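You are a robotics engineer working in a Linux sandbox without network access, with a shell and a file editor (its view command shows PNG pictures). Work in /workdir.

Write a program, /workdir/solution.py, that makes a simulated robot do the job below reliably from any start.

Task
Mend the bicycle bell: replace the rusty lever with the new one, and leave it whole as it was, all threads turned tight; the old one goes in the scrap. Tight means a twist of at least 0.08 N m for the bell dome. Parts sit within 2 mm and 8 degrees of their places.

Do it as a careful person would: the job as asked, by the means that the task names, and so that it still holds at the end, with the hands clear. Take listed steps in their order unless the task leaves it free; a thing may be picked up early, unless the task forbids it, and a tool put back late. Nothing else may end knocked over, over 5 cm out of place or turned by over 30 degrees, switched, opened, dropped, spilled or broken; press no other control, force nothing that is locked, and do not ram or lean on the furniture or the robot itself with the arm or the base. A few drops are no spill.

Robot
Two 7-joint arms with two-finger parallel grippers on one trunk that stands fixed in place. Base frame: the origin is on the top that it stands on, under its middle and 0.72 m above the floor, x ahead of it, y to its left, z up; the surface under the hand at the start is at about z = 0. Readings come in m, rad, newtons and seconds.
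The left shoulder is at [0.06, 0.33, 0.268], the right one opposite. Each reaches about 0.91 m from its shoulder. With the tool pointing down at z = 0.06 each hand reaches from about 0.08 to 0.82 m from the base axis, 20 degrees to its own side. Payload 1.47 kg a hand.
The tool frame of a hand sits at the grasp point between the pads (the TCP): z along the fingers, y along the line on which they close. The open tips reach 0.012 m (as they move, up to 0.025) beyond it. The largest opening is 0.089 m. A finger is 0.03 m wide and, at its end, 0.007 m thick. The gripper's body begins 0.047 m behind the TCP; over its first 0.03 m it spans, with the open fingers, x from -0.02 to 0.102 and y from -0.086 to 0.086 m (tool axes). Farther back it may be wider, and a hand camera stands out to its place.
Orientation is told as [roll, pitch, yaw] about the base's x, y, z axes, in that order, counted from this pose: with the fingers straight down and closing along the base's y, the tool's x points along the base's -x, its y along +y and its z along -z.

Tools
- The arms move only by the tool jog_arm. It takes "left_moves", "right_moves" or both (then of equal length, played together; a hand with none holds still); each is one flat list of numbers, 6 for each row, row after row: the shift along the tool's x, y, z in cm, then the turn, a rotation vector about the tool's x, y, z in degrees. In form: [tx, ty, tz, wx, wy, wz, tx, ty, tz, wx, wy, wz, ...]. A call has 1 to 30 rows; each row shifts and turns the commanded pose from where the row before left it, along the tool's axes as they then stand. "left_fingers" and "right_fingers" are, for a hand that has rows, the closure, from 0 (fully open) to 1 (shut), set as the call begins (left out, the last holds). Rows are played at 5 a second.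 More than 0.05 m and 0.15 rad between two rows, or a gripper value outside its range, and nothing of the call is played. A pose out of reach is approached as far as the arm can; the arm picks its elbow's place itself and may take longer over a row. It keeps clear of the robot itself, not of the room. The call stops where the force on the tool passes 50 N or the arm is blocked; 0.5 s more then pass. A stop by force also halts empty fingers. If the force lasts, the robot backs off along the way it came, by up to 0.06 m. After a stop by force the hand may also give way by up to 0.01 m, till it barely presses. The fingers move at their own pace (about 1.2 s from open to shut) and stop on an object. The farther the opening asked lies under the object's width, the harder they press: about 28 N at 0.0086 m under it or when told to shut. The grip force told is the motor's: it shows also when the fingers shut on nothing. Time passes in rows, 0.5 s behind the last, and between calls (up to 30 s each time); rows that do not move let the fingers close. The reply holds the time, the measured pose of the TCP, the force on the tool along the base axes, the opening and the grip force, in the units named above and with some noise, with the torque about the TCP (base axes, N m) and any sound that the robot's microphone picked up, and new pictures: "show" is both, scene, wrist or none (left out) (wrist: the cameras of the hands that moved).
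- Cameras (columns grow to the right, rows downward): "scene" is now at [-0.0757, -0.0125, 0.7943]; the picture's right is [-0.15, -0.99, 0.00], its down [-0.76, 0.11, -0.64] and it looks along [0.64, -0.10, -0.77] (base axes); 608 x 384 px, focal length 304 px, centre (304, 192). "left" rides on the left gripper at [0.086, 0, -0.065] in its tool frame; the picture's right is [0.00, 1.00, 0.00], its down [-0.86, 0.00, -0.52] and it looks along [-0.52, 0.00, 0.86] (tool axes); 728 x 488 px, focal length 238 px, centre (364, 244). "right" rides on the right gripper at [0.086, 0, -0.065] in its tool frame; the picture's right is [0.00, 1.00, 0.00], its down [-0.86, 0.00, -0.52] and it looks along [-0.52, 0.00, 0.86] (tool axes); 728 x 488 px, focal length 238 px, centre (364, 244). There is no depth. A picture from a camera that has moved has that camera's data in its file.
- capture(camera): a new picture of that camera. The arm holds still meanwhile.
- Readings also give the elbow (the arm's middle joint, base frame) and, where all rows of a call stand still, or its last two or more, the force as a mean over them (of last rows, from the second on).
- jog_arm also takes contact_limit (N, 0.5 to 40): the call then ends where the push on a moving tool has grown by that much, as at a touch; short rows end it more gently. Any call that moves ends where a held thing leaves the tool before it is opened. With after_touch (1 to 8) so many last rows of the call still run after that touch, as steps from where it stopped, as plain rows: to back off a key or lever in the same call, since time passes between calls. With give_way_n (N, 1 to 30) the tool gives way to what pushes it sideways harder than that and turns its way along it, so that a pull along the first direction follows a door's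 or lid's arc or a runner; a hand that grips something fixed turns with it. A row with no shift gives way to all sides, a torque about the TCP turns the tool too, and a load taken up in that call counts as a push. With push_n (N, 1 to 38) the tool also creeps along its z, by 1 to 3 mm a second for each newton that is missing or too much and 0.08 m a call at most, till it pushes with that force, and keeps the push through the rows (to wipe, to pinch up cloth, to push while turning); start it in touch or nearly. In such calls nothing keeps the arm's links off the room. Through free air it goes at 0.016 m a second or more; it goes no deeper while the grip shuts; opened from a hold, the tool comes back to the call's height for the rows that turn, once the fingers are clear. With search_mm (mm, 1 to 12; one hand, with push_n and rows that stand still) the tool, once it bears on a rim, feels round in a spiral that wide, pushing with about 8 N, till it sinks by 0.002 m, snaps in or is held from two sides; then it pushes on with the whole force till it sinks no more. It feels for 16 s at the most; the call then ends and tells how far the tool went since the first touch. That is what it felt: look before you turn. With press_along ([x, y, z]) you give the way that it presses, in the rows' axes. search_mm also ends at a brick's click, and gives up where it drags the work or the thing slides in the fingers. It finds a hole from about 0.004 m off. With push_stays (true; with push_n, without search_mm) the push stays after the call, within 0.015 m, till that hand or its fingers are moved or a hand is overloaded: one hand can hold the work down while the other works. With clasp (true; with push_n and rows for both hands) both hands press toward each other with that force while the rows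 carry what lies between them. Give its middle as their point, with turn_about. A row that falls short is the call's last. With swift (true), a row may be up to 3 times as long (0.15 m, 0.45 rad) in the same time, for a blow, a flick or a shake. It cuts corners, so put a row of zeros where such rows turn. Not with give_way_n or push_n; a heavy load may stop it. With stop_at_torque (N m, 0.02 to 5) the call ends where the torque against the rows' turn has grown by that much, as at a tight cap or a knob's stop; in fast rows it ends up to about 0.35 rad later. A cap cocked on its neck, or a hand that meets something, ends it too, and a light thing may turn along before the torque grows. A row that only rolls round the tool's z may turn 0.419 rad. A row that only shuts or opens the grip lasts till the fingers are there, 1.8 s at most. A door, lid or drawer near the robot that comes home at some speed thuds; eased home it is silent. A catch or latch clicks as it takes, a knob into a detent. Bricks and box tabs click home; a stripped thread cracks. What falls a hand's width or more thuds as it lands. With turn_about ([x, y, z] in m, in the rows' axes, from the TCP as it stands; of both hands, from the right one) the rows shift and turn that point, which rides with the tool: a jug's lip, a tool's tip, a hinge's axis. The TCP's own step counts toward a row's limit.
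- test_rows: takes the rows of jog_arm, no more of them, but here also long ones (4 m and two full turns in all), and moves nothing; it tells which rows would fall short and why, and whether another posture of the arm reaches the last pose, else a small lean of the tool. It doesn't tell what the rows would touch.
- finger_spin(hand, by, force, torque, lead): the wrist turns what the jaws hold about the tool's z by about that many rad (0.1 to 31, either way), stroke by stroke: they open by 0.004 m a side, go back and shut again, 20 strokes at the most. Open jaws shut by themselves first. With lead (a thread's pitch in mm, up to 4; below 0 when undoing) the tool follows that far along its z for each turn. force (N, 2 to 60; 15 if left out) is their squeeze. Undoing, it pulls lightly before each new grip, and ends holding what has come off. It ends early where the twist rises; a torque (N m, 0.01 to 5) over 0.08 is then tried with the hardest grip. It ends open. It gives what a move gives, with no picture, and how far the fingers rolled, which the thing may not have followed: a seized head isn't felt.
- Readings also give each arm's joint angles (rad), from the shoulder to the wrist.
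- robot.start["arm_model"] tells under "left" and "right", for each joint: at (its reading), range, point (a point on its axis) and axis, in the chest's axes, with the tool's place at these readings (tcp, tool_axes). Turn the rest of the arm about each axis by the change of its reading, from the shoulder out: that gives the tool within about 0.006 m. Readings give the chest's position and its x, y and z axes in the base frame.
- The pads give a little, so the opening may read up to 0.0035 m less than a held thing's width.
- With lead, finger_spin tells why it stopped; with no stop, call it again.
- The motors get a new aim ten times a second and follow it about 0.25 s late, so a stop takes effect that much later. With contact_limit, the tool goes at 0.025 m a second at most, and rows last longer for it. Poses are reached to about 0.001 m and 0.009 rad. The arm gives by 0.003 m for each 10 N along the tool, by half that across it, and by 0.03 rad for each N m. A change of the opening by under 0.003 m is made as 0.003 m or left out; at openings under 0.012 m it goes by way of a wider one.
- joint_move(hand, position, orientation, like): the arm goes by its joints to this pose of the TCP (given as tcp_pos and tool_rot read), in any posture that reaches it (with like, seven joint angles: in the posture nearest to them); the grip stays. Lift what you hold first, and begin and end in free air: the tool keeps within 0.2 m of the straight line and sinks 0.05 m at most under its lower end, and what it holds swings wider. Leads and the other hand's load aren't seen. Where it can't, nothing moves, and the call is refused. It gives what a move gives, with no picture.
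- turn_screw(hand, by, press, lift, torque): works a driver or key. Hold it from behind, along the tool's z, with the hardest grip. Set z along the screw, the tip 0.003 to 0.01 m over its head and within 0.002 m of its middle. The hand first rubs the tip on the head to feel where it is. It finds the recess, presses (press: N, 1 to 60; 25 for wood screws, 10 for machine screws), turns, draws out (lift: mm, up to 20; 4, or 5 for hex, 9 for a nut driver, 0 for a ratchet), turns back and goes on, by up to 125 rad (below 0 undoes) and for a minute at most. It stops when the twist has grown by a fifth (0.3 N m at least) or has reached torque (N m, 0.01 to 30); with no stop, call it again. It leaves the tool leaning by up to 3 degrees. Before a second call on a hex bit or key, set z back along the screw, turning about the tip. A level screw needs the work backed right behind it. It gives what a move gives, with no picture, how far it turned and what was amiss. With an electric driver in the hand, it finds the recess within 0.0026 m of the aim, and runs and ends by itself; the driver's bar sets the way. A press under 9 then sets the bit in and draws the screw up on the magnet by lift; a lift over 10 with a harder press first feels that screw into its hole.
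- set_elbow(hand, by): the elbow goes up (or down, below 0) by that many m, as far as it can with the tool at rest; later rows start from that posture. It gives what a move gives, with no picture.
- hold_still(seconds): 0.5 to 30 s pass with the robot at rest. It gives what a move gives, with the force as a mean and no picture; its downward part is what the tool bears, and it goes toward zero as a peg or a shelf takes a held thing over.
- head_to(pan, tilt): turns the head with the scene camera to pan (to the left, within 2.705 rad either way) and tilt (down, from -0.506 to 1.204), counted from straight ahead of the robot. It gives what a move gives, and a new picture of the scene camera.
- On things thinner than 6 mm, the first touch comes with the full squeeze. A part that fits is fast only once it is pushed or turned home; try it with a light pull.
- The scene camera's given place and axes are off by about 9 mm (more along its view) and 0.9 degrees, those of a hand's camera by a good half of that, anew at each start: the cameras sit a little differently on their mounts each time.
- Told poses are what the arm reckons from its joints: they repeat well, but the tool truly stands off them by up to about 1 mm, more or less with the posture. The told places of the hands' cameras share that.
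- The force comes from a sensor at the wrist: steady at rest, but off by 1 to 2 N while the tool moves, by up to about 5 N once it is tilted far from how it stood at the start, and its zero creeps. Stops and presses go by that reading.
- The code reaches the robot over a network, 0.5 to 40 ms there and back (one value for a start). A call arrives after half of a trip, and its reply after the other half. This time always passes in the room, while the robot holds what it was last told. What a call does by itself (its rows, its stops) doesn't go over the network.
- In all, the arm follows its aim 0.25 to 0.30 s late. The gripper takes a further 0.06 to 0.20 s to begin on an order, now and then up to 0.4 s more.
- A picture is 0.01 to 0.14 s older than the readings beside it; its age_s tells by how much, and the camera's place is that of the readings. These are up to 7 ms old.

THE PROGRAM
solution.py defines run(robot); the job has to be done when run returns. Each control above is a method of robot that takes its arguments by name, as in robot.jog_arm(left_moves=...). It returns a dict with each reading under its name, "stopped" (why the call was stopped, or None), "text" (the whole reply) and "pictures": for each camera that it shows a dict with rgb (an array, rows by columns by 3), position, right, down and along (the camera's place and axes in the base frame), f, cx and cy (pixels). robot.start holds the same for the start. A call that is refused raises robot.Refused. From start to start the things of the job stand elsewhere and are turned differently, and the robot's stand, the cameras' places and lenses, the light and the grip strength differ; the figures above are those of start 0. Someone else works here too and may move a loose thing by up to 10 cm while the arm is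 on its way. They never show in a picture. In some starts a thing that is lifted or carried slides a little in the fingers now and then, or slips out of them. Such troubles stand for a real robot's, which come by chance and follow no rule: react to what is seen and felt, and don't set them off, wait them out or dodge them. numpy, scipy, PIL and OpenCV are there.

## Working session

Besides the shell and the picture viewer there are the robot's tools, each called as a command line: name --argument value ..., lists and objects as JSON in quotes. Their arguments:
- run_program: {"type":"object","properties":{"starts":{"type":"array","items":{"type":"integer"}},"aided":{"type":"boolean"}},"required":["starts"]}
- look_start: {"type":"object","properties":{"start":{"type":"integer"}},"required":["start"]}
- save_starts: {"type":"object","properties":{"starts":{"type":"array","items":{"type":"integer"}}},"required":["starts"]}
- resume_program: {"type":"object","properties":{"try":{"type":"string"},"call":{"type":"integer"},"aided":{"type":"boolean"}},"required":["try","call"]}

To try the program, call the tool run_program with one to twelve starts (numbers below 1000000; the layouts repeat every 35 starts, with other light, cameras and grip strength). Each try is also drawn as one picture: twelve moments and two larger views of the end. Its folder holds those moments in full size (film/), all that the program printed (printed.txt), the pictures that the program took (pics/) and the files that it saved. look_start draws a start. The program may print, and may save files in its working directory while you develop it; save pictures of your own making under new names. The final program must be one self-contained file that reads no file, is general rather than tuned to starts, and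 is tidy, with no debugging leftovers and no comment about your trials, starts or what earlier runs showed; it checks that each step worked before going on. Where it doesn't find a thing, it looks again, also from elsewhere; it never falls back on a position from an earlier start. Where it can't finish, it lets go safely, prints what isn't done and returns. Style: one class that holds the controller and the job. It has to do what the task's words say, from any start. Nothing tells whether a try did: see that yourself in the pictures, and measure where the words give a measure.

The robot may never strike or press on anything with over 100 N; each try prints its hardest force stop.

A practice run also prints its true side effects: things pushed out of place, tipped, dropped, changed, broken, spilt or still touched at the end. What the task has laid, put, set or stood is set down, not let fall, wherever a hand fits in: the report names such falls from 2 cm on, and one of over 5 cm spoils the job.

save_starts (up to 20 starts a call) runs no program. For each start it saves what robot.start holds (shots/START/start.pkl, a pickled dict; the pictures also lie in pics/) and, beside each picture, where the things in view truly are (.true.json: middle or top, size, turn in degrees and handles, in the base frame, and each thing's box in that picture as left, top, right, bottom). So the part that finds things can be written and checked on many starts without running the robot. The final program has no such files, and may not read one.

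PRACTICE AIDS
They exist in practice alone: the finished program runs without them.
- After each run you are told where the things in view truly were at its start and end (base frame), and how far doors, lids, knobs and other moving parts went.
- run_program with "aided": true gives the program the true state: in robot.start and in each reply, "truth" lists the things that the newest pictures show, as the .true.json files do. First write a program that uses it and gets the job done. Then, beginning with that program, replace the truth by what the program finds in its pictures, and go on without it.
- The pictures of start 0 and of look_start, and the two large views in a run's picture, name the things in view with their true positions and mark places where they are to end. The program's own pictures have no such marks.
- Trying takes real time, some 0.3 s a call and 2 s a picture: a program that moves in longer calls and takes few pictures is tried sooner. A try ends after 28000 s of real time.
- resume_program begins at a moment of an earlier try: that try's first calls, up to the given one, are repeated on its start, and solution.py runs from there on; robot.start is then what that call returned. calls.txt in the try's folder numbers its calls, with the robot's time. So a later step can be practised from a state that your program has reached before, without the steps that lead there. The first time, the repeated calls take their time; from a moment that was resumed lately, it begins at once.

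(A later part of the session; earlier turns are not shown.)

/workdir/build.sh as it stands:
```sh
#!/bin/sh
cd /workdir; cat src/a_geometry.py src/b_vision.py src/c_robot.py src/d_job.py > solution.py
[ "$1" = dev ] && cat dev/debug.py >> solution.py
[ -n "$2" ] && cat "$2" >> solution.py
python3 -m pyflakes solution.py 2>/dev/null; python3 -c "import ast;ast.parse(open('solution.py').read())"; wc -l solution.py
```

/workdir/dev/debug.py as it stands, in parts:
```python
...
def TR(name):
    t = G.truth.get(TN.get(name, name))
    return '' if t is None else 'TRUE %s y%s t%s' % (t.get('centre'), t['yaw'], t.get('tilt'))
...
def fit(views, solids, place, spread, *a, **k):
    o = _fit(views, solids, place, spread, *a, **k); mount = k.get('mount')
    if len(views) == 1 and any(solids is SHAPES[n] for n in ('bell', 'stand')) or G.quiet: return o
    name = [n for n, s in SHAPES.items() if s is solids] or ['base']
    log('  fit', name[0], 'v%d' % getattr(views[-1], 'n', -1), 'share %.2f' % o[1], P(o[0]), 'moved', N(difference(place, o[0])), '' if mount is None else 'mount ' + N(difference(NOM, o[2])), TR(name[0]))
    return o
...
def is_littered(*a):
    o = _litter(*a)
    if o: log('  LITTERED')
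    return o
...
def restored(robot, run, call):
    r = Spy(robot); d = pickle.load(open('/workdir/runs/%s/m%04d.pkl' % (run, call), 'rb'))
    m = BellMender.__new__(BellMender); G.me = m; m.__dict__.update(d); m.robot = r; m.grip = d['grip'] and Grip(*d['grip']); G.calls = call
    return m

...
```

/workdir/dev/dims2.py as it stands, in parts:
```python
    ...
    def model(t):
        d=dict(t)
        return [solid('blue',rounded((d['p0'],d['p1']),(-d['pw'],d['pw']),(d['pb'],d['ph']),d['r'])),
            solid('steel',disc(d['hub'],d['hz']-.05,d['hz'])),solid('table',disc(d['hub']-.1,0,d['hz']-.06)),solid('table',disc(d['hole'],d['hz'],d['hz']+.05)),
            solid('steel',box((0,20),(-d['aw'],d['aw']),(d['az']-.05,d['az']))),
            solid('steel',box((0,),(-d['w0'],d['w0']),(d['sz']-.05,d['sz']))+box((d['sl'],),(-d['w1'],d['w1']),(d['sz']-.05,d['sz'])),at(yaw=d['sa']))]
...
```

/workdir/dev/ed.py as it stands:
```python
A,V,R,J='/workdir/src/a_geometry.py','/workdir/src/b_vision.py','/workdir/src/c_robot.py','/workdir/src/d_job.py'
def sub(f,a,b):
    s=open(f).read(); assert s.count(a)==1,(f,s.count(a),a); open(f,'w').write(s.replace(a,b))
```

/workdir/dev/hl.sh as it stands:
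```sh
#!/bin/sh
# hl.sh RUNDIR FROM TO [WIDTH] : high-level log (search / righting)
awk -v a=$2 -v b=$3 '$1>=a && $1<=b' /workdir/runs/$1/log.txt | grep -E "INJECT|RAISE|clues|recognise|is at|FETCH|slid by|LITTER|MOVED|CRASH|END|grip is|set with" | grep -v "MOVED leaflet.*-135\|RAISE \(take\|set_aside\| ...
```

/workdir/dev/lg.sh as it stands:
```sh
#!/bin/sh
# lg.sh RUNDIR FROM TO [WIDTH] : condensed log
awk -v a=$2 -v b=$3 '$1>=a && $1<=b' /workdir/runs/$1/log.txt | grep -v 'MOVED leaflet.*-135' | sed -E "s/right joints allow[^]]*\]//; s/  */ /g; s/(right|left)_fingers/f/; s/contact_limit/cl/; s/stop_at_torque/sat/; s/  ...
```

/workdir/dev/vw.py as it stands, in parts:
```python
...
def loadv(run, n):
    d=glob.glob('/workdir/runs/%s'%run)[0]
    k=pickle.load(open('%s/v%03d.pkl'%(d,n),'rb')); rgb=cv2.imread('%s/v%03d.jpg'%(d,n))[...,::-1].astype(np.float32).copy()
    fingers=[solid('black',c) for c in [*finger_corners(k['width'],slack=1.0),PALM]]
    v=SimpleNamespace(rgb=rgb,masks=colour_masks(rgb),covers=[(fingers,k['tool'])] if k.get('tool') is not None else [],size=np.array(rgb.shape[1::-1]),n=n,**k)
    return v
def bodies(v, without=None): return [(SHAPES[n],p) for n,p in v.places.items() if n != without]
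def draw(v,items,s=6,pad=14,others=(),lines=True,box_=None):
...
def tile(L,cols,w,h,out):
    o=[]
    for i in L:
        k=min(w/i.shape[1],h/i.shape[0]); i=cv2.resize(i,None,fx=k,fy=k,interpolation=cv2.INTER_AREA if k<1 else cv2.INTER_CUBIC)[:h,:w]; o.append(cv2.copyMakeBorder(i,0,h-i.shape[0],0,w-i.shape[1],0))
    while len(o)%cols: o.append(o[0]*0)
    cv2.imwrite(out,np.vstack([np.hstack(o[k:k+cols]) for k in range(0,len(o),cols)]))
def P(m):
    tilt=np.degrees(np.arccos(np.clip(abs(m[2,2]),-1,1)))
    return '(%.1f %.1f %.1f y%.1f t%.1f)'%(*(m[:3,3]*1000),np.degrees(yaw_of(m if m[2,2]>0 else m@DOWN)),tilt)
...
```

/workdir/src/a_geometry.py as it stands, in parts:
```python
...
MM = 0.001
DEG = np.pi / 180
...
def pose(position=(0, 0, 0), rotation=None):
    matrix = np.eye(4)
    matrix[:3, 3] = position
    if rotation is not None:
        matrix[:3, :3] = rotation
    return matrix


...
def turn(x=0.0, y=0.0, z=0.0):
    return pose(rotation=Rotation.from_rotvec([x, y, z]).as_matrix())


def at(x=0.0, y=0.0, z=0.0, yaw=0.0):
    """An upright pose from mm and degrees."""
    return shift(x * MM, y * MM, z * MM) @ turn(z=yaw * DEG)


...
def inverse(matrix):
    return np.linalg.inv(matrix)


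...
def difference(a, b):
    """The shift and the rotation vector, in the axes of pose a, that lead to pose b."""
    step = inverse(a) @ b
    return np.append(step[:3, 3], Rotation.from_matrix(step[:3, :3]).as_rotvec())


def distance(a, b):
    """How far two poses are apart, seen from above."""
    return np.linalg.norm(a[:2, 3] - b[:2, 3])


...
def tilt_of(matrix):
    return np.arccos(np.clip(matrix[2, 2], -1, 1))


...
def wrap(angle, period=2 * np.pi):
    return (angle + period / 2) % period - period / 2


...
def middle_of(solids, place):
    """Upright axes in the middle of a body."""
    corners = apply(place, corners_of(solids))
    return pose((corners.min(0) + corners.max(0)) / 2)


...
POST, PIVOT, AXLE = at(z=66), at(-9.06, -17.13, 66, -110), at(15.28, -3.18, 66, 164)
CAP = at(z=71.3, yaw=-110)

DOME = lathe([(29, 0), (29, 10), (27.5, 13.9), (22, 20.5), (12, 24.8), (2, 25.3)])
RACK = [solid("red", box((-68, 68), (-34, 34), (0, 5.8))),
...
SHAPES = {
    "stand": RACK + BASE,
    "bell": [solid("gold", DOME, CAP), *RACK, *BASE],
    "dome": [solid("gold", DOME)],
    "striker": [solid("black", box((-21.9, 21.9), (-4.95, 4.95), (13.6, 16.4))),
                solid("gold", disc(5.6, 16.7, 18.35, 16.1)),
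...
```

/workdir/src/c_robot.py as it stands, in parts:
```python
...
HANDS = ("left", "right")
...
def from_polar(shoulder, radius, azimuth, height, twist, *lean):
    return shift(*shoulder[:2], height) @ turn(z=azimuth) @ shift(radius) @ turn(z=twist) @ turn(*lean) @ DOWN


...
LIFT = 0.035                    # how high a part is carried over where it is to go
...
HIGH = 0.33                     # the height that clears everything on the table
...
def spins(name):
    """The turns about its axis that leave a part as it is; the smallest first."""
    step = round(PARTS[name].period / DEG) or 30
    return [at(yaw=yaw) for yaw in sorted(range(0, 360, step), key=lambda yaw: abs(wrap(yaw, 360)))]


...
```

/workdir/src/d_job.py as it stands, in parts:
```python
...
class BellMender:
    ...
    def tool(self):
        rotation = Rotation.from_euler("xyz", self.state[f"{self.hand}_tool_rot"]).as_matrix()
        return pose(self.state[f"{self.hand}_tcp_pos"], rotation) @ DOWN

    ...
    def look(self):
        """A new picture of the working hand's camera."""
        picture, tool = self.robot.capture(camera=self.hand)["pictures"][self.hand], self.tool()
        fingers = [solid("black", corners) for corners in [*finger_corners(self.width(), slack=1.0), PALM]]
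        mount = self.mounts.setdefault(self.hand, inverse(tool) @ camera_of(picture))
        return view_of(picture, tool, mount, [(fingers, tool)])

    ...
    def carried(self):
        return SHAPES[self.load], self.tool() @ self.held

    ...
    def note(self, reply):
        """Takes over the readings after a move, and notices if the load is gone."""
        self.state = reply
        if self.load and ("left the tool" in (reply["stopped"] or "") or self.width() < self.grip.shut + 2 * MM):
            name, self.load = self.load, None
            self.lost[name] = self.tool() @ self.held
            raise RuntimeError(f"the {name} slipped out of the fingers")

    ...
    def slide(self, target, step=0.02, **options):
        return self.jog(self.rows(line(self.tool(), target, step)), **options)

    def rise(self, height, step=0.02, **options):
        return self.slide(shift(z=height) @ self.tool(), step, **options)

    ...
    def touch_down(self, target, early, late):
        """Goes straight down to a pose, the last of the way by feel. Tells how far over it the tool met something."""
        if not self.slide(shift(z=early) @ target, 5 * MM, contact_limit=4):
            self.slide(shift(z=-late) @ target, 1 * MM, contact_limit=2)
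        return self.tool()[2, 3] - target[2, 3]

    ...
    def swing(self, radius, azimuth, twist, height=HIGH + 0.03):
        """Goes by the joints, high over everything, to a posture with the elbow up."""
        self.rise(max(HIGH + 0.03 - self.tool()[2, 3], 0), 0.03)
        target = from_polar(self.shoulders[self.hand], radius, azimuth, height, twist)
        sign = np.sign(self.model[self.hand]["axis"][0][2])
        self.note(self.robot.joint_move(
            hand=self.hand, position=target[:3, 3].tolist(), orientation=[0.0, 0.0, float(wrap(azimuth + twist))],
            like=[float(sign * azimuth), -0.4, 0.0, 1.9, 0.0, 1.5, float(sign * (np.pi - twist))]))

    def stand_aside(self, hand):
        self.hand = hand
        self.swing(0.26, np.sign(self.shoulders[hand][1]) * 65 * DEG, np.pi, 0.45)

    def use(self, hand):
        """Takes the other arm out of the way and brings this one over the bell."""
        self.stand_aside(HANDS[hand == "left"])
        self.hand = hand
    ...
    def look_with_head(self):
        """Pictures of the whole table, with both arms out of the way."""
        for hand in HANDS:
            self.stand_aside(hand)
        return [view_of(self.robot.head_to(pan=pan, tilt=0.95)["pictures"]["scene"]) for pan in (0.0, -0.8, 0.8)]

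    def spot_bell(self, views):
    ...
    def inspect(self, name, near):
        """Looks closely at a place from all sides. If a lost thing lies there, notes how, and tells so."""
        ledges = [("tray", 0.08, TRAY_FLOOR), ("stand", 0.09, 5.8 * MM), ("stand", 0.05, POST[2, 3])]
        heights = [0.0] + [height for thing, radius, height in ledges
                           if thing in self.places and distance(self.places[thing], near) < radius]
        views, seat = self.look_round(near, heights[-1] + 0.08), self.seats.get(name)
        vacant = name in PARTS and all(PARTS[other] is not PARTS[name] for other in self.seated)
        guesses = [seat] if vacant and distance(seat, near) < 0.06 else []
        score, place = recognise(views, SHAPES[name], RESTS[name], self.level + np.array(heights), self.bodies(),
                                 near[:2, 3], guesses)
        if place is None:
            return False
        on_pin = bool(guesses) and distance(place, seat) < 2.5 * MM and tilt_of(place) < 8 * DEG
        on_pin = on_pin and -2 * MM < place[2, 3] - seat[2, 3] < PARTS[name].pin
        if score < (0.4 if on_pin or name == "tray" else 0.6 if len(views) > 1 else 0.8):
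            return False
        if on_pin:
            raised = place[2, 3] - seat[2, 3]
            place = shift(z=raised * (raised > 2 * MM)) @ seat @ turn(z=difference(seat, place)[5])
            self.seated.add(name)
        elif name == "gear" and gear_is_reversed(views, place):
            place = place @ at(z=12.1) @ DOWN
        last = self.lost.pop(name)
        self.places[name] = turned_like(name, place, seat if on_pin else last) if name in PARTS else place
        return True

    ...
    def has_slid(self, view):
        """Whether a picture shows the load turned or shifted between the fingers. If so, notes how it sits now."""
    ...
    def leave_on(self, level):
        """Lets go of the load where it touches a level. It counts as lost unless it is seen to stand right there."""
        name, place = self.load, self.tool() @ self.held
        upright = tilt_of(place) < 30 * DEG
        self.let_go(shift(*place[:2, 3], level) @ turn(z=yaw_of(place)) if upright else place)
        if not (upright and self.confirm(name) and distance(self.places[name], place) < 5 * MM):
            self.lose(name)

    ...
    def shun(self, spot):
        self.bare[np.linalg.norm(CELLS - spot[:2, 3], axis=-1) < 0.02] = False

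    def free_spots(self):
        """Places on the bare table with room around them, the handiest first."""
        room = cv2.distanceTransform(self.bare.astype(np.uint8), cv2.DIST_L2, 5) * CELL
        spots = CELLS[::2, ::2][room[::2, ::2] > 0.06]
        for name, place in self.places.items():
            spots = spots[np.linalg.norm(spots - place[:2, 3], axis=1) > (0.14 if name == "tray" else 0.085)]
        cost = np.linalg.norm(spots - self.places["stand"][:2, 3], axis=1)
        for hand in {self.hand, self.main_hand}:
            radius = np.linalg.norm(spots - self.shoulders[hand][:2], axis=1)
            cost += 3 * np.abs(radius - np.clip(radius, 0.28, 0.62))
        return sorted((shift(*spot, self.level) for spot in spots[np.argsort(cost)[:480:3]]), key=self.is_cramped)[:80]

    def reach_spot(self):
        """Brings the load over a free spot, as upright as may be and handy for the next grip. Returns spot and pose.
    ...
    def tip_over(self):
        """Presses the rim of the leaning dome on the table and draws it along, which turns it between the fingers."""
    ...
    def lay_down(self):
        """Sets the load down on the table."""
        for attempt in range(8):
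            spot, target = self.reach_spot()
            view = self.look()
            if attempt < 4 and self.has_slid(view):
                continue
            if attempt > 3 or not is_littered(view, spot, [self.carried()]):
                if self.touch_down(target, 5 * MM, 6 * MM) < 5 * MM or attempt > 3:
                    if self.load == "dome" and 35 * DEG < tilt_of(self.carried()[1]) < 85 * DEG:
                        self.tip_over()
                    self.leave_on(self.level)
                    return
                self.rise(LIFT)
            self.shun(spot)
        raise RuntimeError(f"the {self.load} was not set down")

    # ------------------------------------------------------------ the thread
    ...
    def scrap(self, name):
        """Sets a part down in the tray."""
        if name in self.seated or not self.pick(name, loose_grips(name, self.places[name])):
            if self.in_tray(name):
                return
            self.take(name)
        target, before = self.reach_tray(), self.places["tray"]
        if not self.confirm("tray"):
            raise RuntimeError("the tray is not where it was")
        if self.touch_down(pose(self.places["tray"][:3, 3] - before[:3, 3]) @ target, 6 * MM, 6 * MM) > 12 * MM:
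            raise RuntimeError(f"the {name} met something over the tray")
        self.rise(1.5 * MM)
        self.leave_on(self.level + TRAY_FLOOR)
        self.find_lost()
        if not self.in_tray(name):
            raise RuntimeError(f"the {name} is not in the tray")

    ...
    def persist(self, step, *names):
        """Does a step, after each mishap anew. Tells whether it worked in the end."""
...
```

```bash
cd /workdir; sh dev/lg.sh 045_start342 262 322 200 | grep -v "^ *[0-9]* [0-9.]* fit " | cut -c1-200 | head -110
```

```text
 262 390.8 look v40
 264 390.8 MOVED leaflet [0.212, 0.237, 0.133] 43.0 0 -> [0.214, 0.235, 0.133] 44.0 0
 264 393.1 . l 8 {f: 0.0} (530.2 170.7 80.1 y71.3 t0.3) F [-0.1 -0.4 0.] Tz 0.0 w88.9 
 265 393.1 MOVED leaflet [0.214, 0.235, 0.133] 44.0 0 -> [0.218, 0.232, 0.133] 45.0 0
 265 395.2 . l 8 {f: 0.0} (530.6 170.0 80.2 y26.5 t0.1) F [0.1 -0.5 -0.1] Tz 0.0 w88.9 
 266 395.2 look v41
 266 395.2 recognise [38, 39, 40, 41] 0.92 (522.4 177.7 -0.1 y-88.1 t0.0)
 266 395.2 is at (522.4 177.7 -0.1 y-88.1 t0.0) tilt 0 mid (529.3 169.4 6.9 y0.0 t0.0) False TRUE [0.529, 0.169, 0.007] y22.0 t0
 266 395.2 -> inspect True
 266 395.2 -> search True
 266 395.2 SCRAP rusty lever
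 266 395.2 PICK rusty lever
 268 407.5 . l 10 {f: 0.26} (533.8 167.0 79.7 y88.0 t0.4) F [0. -0.4 0.2] Tz -0.01 w66.1 
 269 410.0 . l 10 {f: 0.26} (537.1 164.3 68.1 y150.0 t0.2) F [0.1 -0.3 -0.1] Tz 0.0 w66.1 
 269 410.0 CONFIRM rusty lever
 270 410.0 look v42
 270 410.0 -> confirm True
 270 410.0 CLOSE_ON rusty lever
 271 411.1 . l 1 {f: 0.26} (536.4 163.8 53.3 y149.9 t0.4) F [0.1 -0.3 -0.1] Tz 0.0 w66.1 
 272 413.0 . l 7 {cl: 4} (537.5 164.8 23.1 y149.9 t0.3) F [-0.1 -0.6 0.3] Tz 0.0 w66.1 
 273 413.0 MOVED rusty lever [0.529, 0.169, 0.007] 22.0 0 -> [0.52, 0.183, 0.007] 80.0 0
 273 415.0 . l 1 {f: 1.0} (538.6 165.7 25.0 y149.9 t0.1) F [-0.2 0.8 4.5] Tz 0.0 w7.2 
 274 416.2 . l 3 (538.5 164.0 68.5 y149.8 t0.7) F [2.2 -2.8 -2.8] Tz 0.01 w7.2 TRUE [0.522, 0.18, 0.037] y76.0 t36
 274 416.2 -> pick True
 274 416.2 REACH_TRAY
 276 418.6 . l 9 (630.4 319.9 88.5 y168.0 t0.3) F [-0.1 -0.4 -0.1] Tz 0.0 w7.2 TRUE [0.616, 0.329, 0.051] y88.0 t61
 276 418.6 CONFIRM tray
 277 418.6 look v43
 277 418.6 -> confirm True
 278 420.9 . l 11 {cl: 4} (630.7 319.1 68.5 y168.0 t0.3) F [0.2 -0.5 0.] Tz 0.0 w7.2 STOP 6  TRUE [0.616, 0.329, 0.032] y89.0 t59
 278 420.9 RAISE scrap the rusty lever met something over the tray
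 278 420.9 RECOVER rusty lever
 279 423.0 . l 8 {cl: 10} (630.7 318.8 104.4 y168.0 t0.3) F [0. -0.3 -0.2] Tz 0.0 w6.8 TRUE [0.616, 0.328, 0.068] y89.0 t59
 279 423.0 LAY_DOWN
 279 423.0 REACH_SPOT
 281 426.2 . l 12 (477.5 60.6 103.7 y136.5 t0.2) F [0. -0.1 0.] Tz 0.0 w6.8 TRUE [0.47, 0.076, 0.067] y57.0 t59
 282 429.3 . l 12 (262.5 -52.4 63.9 y107.2 t0.2) F [-1.9 -2.7 9.5] Tz 0.03 w7.2 TRUE [0.264, -0.034, 0.027] y29.0 t56
 283 429.3 look v44
 283 429.3 HAS_SLID
 283 429.3 -> has_slid False
 284 431.2 . l 7 {cl: 4} (262.6 -53.9 62.1 y107.2 t0.2) F [-0.2 -0.3 -0.3] Tz -0.01 w7.2 STOP 3  TRUE [0.263, -0.034, 0.028] y31.0 t48
 285 432.2 . l 2 (263.0 -53.6 98.0 y107.2 t0.3) F [0. -0.6 -0.1] Tz -0.01 w7.2 TRUE [0.264, -0.034, 0.064] y31.0 t48
 285 432.2 REACH_SPOT
 287 435.8 . l 14 (490.7 164.4 127.4 y148.4 t0.3) F [-0.1 -0.8 -0.3] Tz 0.0 w7.2 TRUE [0.478, 0.18, 0.089] y74.0 t40
 288 439.0 . l 13 (531.7 440.8 61.7 y-177.0 t0.1) F [-0.4 -0.9 3.2] Tz 0.03 w7.2 TRUE [0.512, 0.446, 0.023] y109.0 t39
 289 439.0 look v45
 289 439.0 HAS_SLID
 289 439.0 -> has_slid False
 290 440.8 . l 7 {cl: 4} (531.9 440.5 59.4 y-177.1 t0.1) F [0.1 -0.3 -0.1] Tz 0.0 w7.2 STOP 3  TRUE [0.51, 0.446, 0.024] y111.0 t30
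 291 441.8 . l 2 (530.5 440.3 94.6 y-177.1 t0.1) F [-0.1 -0.2 0.] Tz 0.0 w7.2 TRUE [0.509, 0.446, 0.059] y111.0 t30
 291 441.8 REACH_SPOT
 293 445.3 . l 14 (488.6 84.6 95.1 y139.8 t0.1) F [0. -0.2 -0.1] Tz 0.0 w7.2 TRUE [0.473, 0.106, 0.066] y70.0 t11
 294 448.5 . l 13 (264.3 -130.2 59.4 y104.1 t0.1) F [-0.1 -0.2 0.] Tz 0.0 w7.2 TRUE [0.265, -0.104, 0.03] y34.0 t11
 295 448.5 look v46
 295 448.5 HAS_SLID
 295 448.5 -> has_slid False
 296 451.4 . l 6 {cl: 4} (263.1 -130.2 34.8 y103.6 t0.1) F [-0.2 -0.1 -0.1] Tz 0.0 w7.2 STOP 6  TRUE [0.263, -0.103, 0.009] y33.0 t2
 297 452.4 . l 2 (262.2 -129.2 69.6 y103.6 t0.1) F [-0.2 -0.5 -0.1] Tz 0.0 w7.2 TRUE [0.262, -0.102, 0.043] y34.0 t2
 297 452.4 REACH_SPOT
 299 454.3 . l 6 (182.0 -50.6 60.3 y97.6 t0.2) F [0.2 -0.5 0.1] Tz 0.0 w6.8 TRUE [0.185, -0.024, 0.034] y28.0 t2
 300 454.3 look v47
 300 454.3 HAS_SLID
 300 454.3 -> has_slid False
 301 457.8 . l 7 {cl: 4} (181.4 -51.4 32.6 y97.6 t0.2) F [-0.1 -0.1 0.5] Tz 0.0 w6.8 STOP 7  TRUE [0.184, -0.024, 0.007] y28.0 t0
 302 458.7 . l 2 (181.6 -50.5 66.8 y97.6 t0.2) F [-0.2 -0.2 -0.1] Tz 0.0 w6.8 TRUE [0.184, -0.024, 0.041] y28.0 t0
 302 458.7 REACH_SPOT
 304 460.6 . l 6 (181.0 -152.2 59.9 y94.4 t0.3) F [-0.1 -0.3 0.] Tz 0.0 w6.8 TRUE [0.185, -0.125, 0.035] y24.0 t0
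 305 460.6 look v48
 306 462.8 . l 6 {cl: 4} (180.7 -151.5 32.3 y94.3 t0.2) F [0. -0.2 0.3] Tz -0.01 w6.8 STOP 6  TRUE [0.185, -0.125, 0.007] y24.0 t0
 306 462.8 LET_GO
 307 464.4 . l 1 {f: 0.26} (181.6 -151.4 32.2 y94.3 t0.2) F [-0.2 -0.2 -0.2] Tz 0.0 w65.0 
 308 465.4 . l 2 (181.7 -151.6 42.6 y94.3 t0.2) F [0. -0.3 -0.1] Tz 0.0 w65.0 
 309 466.6 . l 3 (181.2 -150.7 92.4 y94.3 t0.2) F [0. -0.4 0.1] Tz 0.0 w65.0 
 309 466.6 CONFIRM rusty lever
 310 466.6 look v49
 310 466.6 -> confirm False
 310 466.6 USE left
 311 467.6 . r 1 (170.5 -565.8 449.9 y115.1 t0.2) F [-0.2 0.1 -0.9] Tz 0.01 w88.9 
 312 468.4 . r joint 0 (170.5 -565.9 450.0 y115.1 t0.2) F [-0.7 0.3 -0.7] Tz 0.01 w88.9 
 313 469.6 . l 9 (182.1 -151.0 167.9 y94.3 t0.2) F [-0.1 -0.6 -0.2] Tz 0.0 w65.0 
 314 472.9 . l joint 0 (438.9 128.1 360.2 y17.0 t0.2) F [-0.2 -0.2 -0.3] Tz 0.0 w65.0 
 314 472.9 SEARCH rusty lever
 314 472.9 INSPECT rusty lever
 316 476.5 . l 13 {f: 0.0} (233.1 -107.0 358.6 y-23.2 t0.5) F [-0.1 0. 0.] Tz 0.0 w88.9 
 317 478.1 . l 12 {f: 0.0} (183.0 -131.0 299.6 y-30.4 t0.3) F [-0.1 -0.2 0.3] Tz 0.0 w88.9 
 317 478.1 RAISE inspect the hand did not get to where it was sent
 317 478.1 RAISE search the hand did not get to where it was sent
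 317 478.1 RECOVER rusty lever
 318 478.9 . l 1 {f: 0.0} (183.2 -131.0 300.0 y-30.4 t0.3) F [-0.2 -0.2 0.1] Tz 0.0 w88.9 
 319 479.6 . l 1 {cl: 10} (183.2 -131.1 299.9 y-30.4 t0.3) F [-0.2 -0.4 0.] Tz 0.0 w88.9 
 319 479.6 USE left
 320 480.4 . r 1 (170.5 -565.8 449.9 y115.1 t0.2) F [-0.4 0.4 -0.6] Tz 0.01 w88.9 
 321 480.4 REFUSED joint_move it found no way there; nothing moved
 321 480.4 BUG use Traceback (most recent call last):
 321 480.4 BUG recover Traceback (most recent call last):
 321 480.4 RECOVER rusty lever
 322 481.2 . r 1 {f: 0.0} (170.5 -565.8 449.9 y115.1 t0.2) F [-0.7 0.3 -0.6] Tz 0.01 w88.9 
```

```bash
cd /workdir; python3 - <<'E'
exec(open('/workdir/dev/ed.py').read())
sub(J, '''        self.rise(max(HIGH + 0.03 - self.tool()[2, 3], 0), 0.03)
        target = from_polar(self.shoulders[self.hand], radius, azimuth, height, twist)
        sign = np.sign(self.model[self.hand]["axis"][0][2])
        self.note(self.robot.joint_move(
            hand=self.hand, position=target[:3, 3].tolist(), orientation=[0.0, 0.0, float(wrap(azimuth + twist))],
            like=[float(sign * azimuth), -0.4, 0.0, 1.9, 0.0, 1.5, float(sign * (np.pi - twist))]))
''', '''        target = from_polar(self.shoulders[self.hand], radius, azimuth, height, twist)
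        if np.abs(difference(self.tool(), target)).max() < 0.02:
            return
        sign = np.sign(self.model[self.hand]["axis"][0][2])
        move = dict(hand=self.hand, position=target[:3, 3].tolist(), orientation=[0, 0, float(wrap(azimuth + twist))],
                    like=[float(sign * azimuth), -0.4, 0.0, 1.9, 0.0, 1.5, float(sign * (np.pi - twist))])
        self.rise(max(HIGH + 0.03 - self.tool()[2, 3], 0), 0.03)
        try:
            self.note(self.robot.joint_move(**move))
        except self.robot.Refused:
            self.slide(pose(target[:3, 3], self.tool()[:3, :3]), 0.03)
            self.note(self.robot.joint_move(**move))
''')
sub(J, '''        for hand in {self.hand, self.main_hand}:
            radius = np.linalg.norm(spots - self.shoulders[hand][:2], axis=1)
            cost += 3 * np.abs(radius - np.clip(radius, 0.28, 0.62))
''', '''        for hand in HANDS:
            radius = np.linalg.norm(spots - self.shoulders[hand][:2], axis=1)
            cost += 3 * np.abs(radius - np.clip(radius, 0.28, 0.62 if hand in (self.hand, self.main_hand) else None))
''')
sub(J, '''        for attempt in range(8):
            spot, target = self.reach_spot()
            view = self.look()
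            if attempt < 4 and self.has_slid(view):
                continue
            if attempt > 3 or not is_littered(view, spot, [self.carried()]):
                if self.touch_down(target, 5 * MM, 6 * MM) < 5 * MM or attempt > 3:
                    if self.load == "dome" and 35 * DEG < tilt_of(self.carried()[1]) < 85 * DEG:
                        self.tip_over()
                    self.leave_on(self.level)
                    return
                self.rise(LIFT)
            self.shun(spot)
        raise RuntimeError(f"the {self.load} was not set down")
''', '''        spot, target = self.reach_spot()
        for _ in range(4):
            view = self.look()
            if not self.has_slid(view):
                if not is_littered(view, spot, [self.carried()]):
                    break
                self.shun(spot)
            spot, target = self.reach_spot()
        self.touch_down(target, 5 * MM, 6 * MM)
        if self.load == "dome" and 35 * DEG < tilt_of(self.carried()[1]) < 85 * DEG:
            self.tip_over()
        self.leave_on(self.level)
''')
sub(J, '''        if self.touch_down(pose(self.places["tray"][:3, 3] - before[:3, 3]) @ target, 6 * MM, 6 * MM) > 12 * MM:
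            raise RuntimeError(f"the {name} met something over the tray")
''', '''        self.touch_down(pose(self.places["tray"][:3, 3] - before[:3, 3]) @ target, 6 * MM, 6 * MM)
''')
E
awk 'length>120' src/*.py; sh dev/hl.sh 045_start219 1 1300 170 | head -40; cat dev/x_caught.py; ls runs | tail -15; ls runs/045_start219/m*.pkl | head -50 | xargs -n1 basename | tr '\n' ' '
```

```text
45 clues tray 0.96(291 -558 -0 y90 t0) 0.09(241 -417 -0 y60 t0) TRUE [0.29,-0.56,0.012] y-90 t0
45 clues new lever 0.83(157 -322 -0 y70 t0) 0.24(396 -695 -0 y-160 t0) 0.21(159 -694 -0 y80 t0) TRUE [0.156,-0.311,0.007] y-177 t0
94 MOVED bell dome [0.28,-0,0.086] -90 0 -> [0.279,-0,0.09] -89 0
97 INJECT dome (279 -300 110 y165 t0)
98 MOVED bell dome [0.279,-0,0.125] -89 0 -> [0.297,-0.296,0.07] -116 65
100 RAISE reach_spot the dome slipped out of the fingers
123 clues dome 0.20(299 -560 -0 y0 t0) TRUE [0.297,-0.296,0.07] y-116 t65
140 recognise [13,14,15,16] 0.29 (290 -297 65 y11 t0)
157 recognise [17,18,19,20] 0.30 (286 -298 65 y19 t0)
174 clues dome TRUE [0.297,-0.296,0.07] y-116 t65
192 clues dome TRUE [0.297,-0.296,0.07] y-116 t65
208 clues dome TRUE [0.297,-0.296,0.07] y-116 t65
222 clues dome TRUE [0.297,-0.296,0.07] y-116 t65
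239 clues dome TRUE [0.297,-0.296,0.07] y-116 t65
267 clues dome TRUE [0.297,-0.296,0.07] y-116 t65
286 recognise [44,45,46,47] 0.34 (288 -297 65 y-3 t0)
301 recognise [48] 0.43 (286 -297 65 y18 t0)
305 clues dome TRUE [0.297,-0.296,0.07] y-116 t65
309 clues dome TRUE [0.297,-0.296,0.07] y-116 t65
313 clues dome TRUE [0.297,-0.296,0.07] y-116 t65
317 clues dome TRUE [0.297,-0.296,0.07] y-116 t65
321 clues dome TRUE [0.297,-0.296,0.07] y-116 t65
343 clues dome 0.21(295 -556 -0 y0 t0) TRUE [0.297,-0.296,0.07] y-116 t65
359 recognise [53,54,55,56] 0.30 (290 -297 65 y6 t0)
376 recognise [57,58,59,60] 0.30 (286 -298 65 y14 t0)
393 clues dome TRUE [0.297,-0.296,0.07] y-116 t65
410 clues dome TRUE [0.297,-0.296,0.07] y-116 t65
426 clues dome TRUE [0.297,-0.296,0.07] y-116 t65
440 clues dome TRUE [0.297,-0.296,0.07] y-116 t65
457 clues dome TRUE [0.297,-0.296,0.07] y-116 t65
485 clues dome TRUE [0.297,-0.296,0.07] y-116 t65
503 recognise [84,85,86,87] 0.37 (288 -297 65 y41 t0)
518 recognise [88] 0.41 (286 -297 65 y-4 t0)
522 clues dome TRUE [0.297,-0.296,0.07] y-116 t65
526 clues dome TRUE [0.297,-0.296,0.07] y-116 t65
530 clues dome TRUE [0.297,-0.296,0.07] y-116 t65
534 clues dome TRUE [0.297,-0.296,0.07] y-116 t65
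538 clues dome TRUE [0.297,-0.296,0.07] y-116 t65
560 clues dome 0.20(301 -566 -0 y0 t0) TRUE [0.297,-0.296,0.07] y-116 t65
576 recognise [93,94,95,96] 0.31 (290 -297 65 y22 t0)

def _run(robot):
    m = restored(robot.r, '036_start47', 118); m.state = robot.start
    print(m.persist(m.set_aside, 'dome'), TR('dome'))
    m.places['new lever0'] = None; del m.places['new lever0']
    m.straighten = lambda name: None
    print(m.persist(m.screw_down, 'dome'), TR('dome'))
042_start272
042_start70
043_start47
044_start213
044_start215
044_start216
044_start307
045_start214
045_start217
045_start218
045_start219
045_start220
045_start221
045_start247
045_start342
m0007.pkl m0011.pkl m0015.pkl m0020.pkl m0023.pkl m0027.pkl m0033.pkl m0038.pkl m0048.pkl m0109.pkl m0113.pkl m0117.pkl m0123.pkl m0126.pkl m0130.pkl m0135.pkl m0140.pkl m0143.pkl m0147.pkl m0152.pkl m0157.pkl m0160.pkl m0164.pkl m0168.pkl m0174.pkl m0178.pkl m0182.pkl m0186.pkl m0192.pkl m0195.pkl m0199.pkl m0203.pkl m0208.pkl m0211.pkl m0215.pkl m0218.pkl m0222.pkl m0226.pkl m0230.pkl m0234.pkl m0239.pkl m0246.pkl m0250.pkl m0255.pkl m0272.pkl m0276.pkl m0281.pkl m0286.pkl m0289.pkl m0330.pkl 
```

```bash
cd /workdir; cat dev/vw.py; cat dev/stub.py | head -40; cat > /tmp/t1.py <<'E'
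import sys; sys.path.insert(0,'/workdir/dev')
exec(open('/workdir/dev/vw.py').read())
E
./build.sh dev
```

```text
import sys, pickle, glob, os
src=''.join(open('/workdir/src/%s.py'%n).read() for n in ('a_geometry','b_vision','c_robot'))
exec(src, globals())
def loadv(run, n):
    d=glob.glob('/workdir/runs/%s'%run)[0]
    k=pickle.load(open('%s/v%03d.pkl'%(d,n),'rb')); rgb=cv2.imread('%s/v%03d.jpg'%(d,n))[...,::-1].astype(np.float32).copy()
    fingers=[solid('black',c) for c in [*finger_corners(k['width'],slack=1.0),PALM]]
    v=SimpleNamespace(rgb=rgb,masks=colour_masks(rgb),covers=[(fingers,k['tool'])] if k.get('tool') is not None else [],size=np.array(rgb.shape[1::-1]),n=n,**k)
    return v
def bodies(v, without=None): return [(SHAPES[n],p) for n,p in v.places.items() if n != without]
def draw(v,items,s=6,pad=14,others=(),lines=True,box_=None):
    A=[]; P=[]
    for so,T in items:
        P.append(project(v,apply(T,corners_of(so))))
        if lines: A.append(project(v,apply(T,outline(v,so,T,list(others))[0])))
    P=np.concatenate(P); x0,y0=np.maximum(P.min(0)-pad,0).astype(int); x1,y1=(P.max(0)+pad).astype(int)
    if box_ is not None: x0,y0,x1,y1=box_
    im=cv2.resize(v.rgb[y0:y1,x0:x1,::-1].astype('uint8'),None,fx=s,fy=s,interpolation=cv2.INTER_CUBIC)
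    for a in A:
        for x,y in (a-[x0,y0]+.5)*s-.5: cv2.circle(im,(int(round(x)),int(round(y))),1,(255,0,255),-1)
    return im
def tile(L,cols,w,h,out):
    o=[]
    for i in L:
        k=min(w/i.shape[1],h/i.shape[0]); i=cv2.resize(i,None,fx=k,fy=k,interpolation=cv2.INTER_AREA if k<1 else cv2.INTER_CUBIC)[:h,:w]; o.append(cv2.copyMakeBorder(i,0,h-i.shape[0],0,w-i.shape[1],0))
    while len(o)%cols: o.append(o[0]*0)
    cv2.imwrite(out,np.vstack([np.hstack(o[k:k+cols]) for k in range(0,len(o),cols)]))
def P(m):
    tilt=np.degrees(np.arccos(np.clip(abs(m[2,2]),-1,1)))
    return '(%.1f %.1f %.1f y%.1f t%.1f)'%(*(m[:3,3]*1000),np.degrees(yaw_of(m if m[2,2]>0 else m@DOWN)),tilt)
def N(v): return '['+' '.join('%5.1f'%x for x in np.array(v)*np.repeat([1000,1/DEG],3))+']'
M0=nudge(np.array([4.06,2.35,-1.61,.458,.089,.382])*np.repeat([MM,DEG],3))
def loadold(f,h='right'):
    k=pickle.load(open(f'/workdir/runs/{f}.pkl','rb')); l=k['last']
    tool=pose(l[h+'_tcp_pos'],Rotation.from_euler('xyz',l[h+'_tool_rot']).as_matrix())@DOWN
    v=view_of(k['pic'],tool,inverse(tool)@camera_of(k['pic'])@M0,[([solid('black',c) for c in finger_corners(l[h+'_grip_width'],slack=1.0)],tool)]); v.tool=tool; v.n=f; return v
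exec(open('/workdir/dev/vw.py').read()); exec(open('/workdir/src/d_job.py').read())
class Stub:
    Refused=KeyError
    def __init__(s): s.start=pickle.load(open(sorted(glob.glob('/workdir/shots/*/start.pkl'))[0],'rb')); s.tests=0
    def test_rows(s,**k): s.tests+=1; return {'text':'every row is in reach'}
def mender(v):
    m=BellMender(Stub()); m.hand=m.main_hand=v.hand; m.places=dict(v.places); m.seated=set(v.seated); m.level=v.level
    m.seats={n:v.places['stand']@p.seat for n,p in PARTS.items()}; m.state=dict(m.state); m.bare[:]=True
    def put(T,w=None):
        m.state[m.hand+'_tcp_pos']=T[:3,3]; m.state[m.hand+'_tool_rot']=Rotation.from_matrix((T@DOWN)[:3,:3]).as_euler('xyz')
        if w is not None: m.state[m.hand+'_grip_width']=w
    put(v.tool,v.width); m.put=put; m.follow=lambda path,o: put(path[-1],o)
    return m
def revived(run,call):
    d=pickle.load(open('/workdir/runs/%s/m%04d.pkl'%(run,call),'rb'))
    m=BellMender.__new__(BellMender); m.__dict__.update(d); m.robot=Stub(); m.grip=d['grip'] and grip_of(*d['grip'][:2])
    def put(T,w=None):
        m.state[m.hand+'_tcp_pos']=T[:3,3]; m.state[m.hand+'_tool_rot']=Rotation.from_matrix((T@DOWN)[:3,:3]).as_euler('xyz')
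        if w is not None: m.state[m.hand+'_grip_width']=w
    m.put=put; m.follow=lambda path,o: put(path[-1],o)
    return m
1774 solution.py
```

```bash
cd /workdir; cat > /tmp/t1.py <<'E'
exec(open('/workdir/dev/vw.py').read())
import time
V=[loadv('045_start219',n) for n in (13,14,15,16)]
v=V[0]; print(v.truth['bell dome'], P(v.places['stand']))
others=bodies(v)
best=[]
t=time.time()
for yaw in range(0,360,30):
    g=v.places['stand']@at(yaw=yaw)@at(5.5,0,64.7)@turn(y=65*DEG)
    p,s,_=fit(V,SHAPES['dome'],g,(5,5,3,10,10,10),others,(8,5,3,2,2),middle_of(SHAPES['dome'],g))
    best.append((s,p)); print(yaw,'%.2f'%s,P(p),P(inverse(v.places['stand'])@p))
print(time.time()-t)
s,p=max(best,key=lambda r:r[0])
tile([draw(w,[(SHAPES['dome'],p)],s=3,others=others,pad=40) for w in V],2,500,400,'view/h219.png')
E
python3 /tmp/t1.py
```

```text
{'name': 'bell dome', 'centre': [0.297, -0.296, 0.07], 'size': [0.058, 0.058, 0.026], 'yaw': -116.0, 'tilt': 65, 'foot_top_z': [0.029, 0.111]} (279.5 -300.2 -0.5 y-90.0 t0.0)
0 0.39 (282.7 -301.3 63.9 y-78.4 t75.0) (1.0 3.2 64.4 y11.6 t75.0)
30 0.32 (283.9 -301.9 63.1 y-42.7 t73.9) (1.6 4.4 63.6 y47.3 t73.9)
60 0.30 (285.5 -301.4 61.9 y-25.6 t58.8) (1.2 6.0 62.4 y64.4 t58.8)
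90 0.90 (285.8 -298.6 64.2 y-5.2 t64.3) (-1.7 6.3 64.7 y84.7 t64.3)
120 0.90 (285.8 -298.6 64.1 y41.1 t64.3) (-1.7 6.3 64.6 y131.0 t64.3)
150 0.32 (284.7 -297.6 60.7 y39.0 t60.0) (-2.6 5.2 61.2 y129.0 t60.0)
180 0.23 (279.9 -294.7 63.3 y77.6 t71.1) (-5.5 0.4 63.8 y167.6 t71.1)
210 0.28 (280.8 -297.2 66.2 y136.7 t73.8) (-3.0 1.3 66.7 y-133.3 t73.8)
240 0.19 (277.4 -298.6 63.9 y171.4 t74.1) (-1.6 -2.1 64.4 y-98.7 t74.1)
270 0.22 (274.7 -298.4 61.0 y-157.9 t69.6) (-1.9 -4.8 61.5 y-67.9 t69.6)
300 0.22 (277.1 -301.4 62.6 y-137.1 t67.8) (1.2 -2.4 63.1 y-47.1 t67.8)
330 0.23 (278.0 -302.5 59.8 y-156.1 t81.2) (2.3 -1.6 60.3 y-66.1 t81.2)
3.0985472202301025
```

View /workdir/view/h219.png

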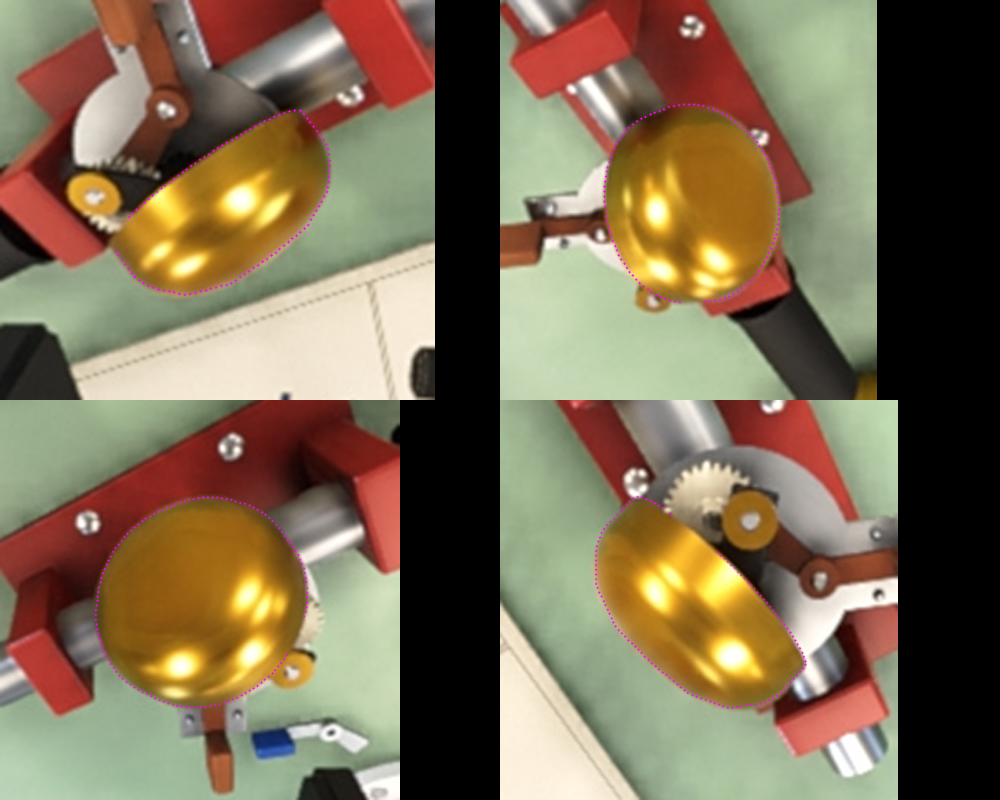

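```bash
cd /workdir; python3 - <<'E'
exec(open('/workdir/dev/ed.py').read())
sub(A, '''CAP = at(z=71.3, yaw=-110)
''', '''CAP = at(z=71.3, yaw=-110)
HUNG = at(6, 0, 64.7) @ turn(y=65 * DEG)        # a dropped dome that has caught on the post by its rim
''')
sub(J, '''        guesses = [seat] if vacant and distance(seat, near) < 0.06 else []
''', '''        guesses = [seat] if vacant and distance(seat, near) < 0.06 else []
        if guesses and name == "dome":
            guesses += [self.places["stand"] @ spin @ HUNG for spin in spins(name)]
''')
E
cat > dev/x_hung.py <<'E'

def _run(robot):
    m = restored(robot.r, '045_start219', 123); m.state = robot.start
    print(m.persist(m.set_aside, 'dome'), TR('dome'))
    print(m.persist(m.set_aside, 'striker'), TR('striker'))
E
./build.sh dev dev/x_hung.py; sed -n 120,126p runs/045_start219/calls.txt | cut -c1-150
```

```text
1782 solution.py
120 173.2 s set_elbow
121 175.3 s jog_arm
122 176.4 s set_elbow
123 176.5 s capture
124 176.7 s test_rows
125 178.1 s jog_arm
126 178.1 s capture
```

resume_program --try "045_start219" --call 123 --aided true

```text
start 219: the program ran to its end; ended at 342 s after 120 calls; force stops 0; side effects: none; picture: runs/046_start219/film.png
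truly, at the start (base frame, m): new lever middle [0.156, -0.311, 0.007], turned -177.0 degrees; bell dome middle [0.28, -0.3, 0.084], turned -90.0 degrees; rusty lever middle [0.252, -0.294, 0.073], turned -90.0 degrees; bikebell scrap top [0.29, -0.56, 0.004], turned -90.0 degrees; leaflet middle [0.475, -0.264, 0.133], turned -95.0 degrees; scrap middle [0.29, -0.56, 0.012], turned -90.0 degrees
truly, at the end (base frame, m): new lever middle [0.156, -0.311, 0.007], turned -177.0 degrees; double gear middle [0.277, -0.315, 0.072], turned -90.0 degrees; striker middle [0.24, -0.12, 0.009], turned -86.0 degrees; bell dome middle [0.32, -0.16, 0.013], turned 139.0 degrees; rusty lever middle [0.252, -0.294, 0.073], turned -90.0 degrees; bikebell scrap top [0.29, -0.56, 0.004], turned -90.0 degrees; leaflet middle [0.475, -0.264, 0.133], turned -95.0 degrees
True TRUE [0.32, -0.16, 0.013] y139.0 t0
Mishap: the fingers did not get hold of the striker.
True TRUE [0.24, -0.12, 0.009] y-86.0 t0
```

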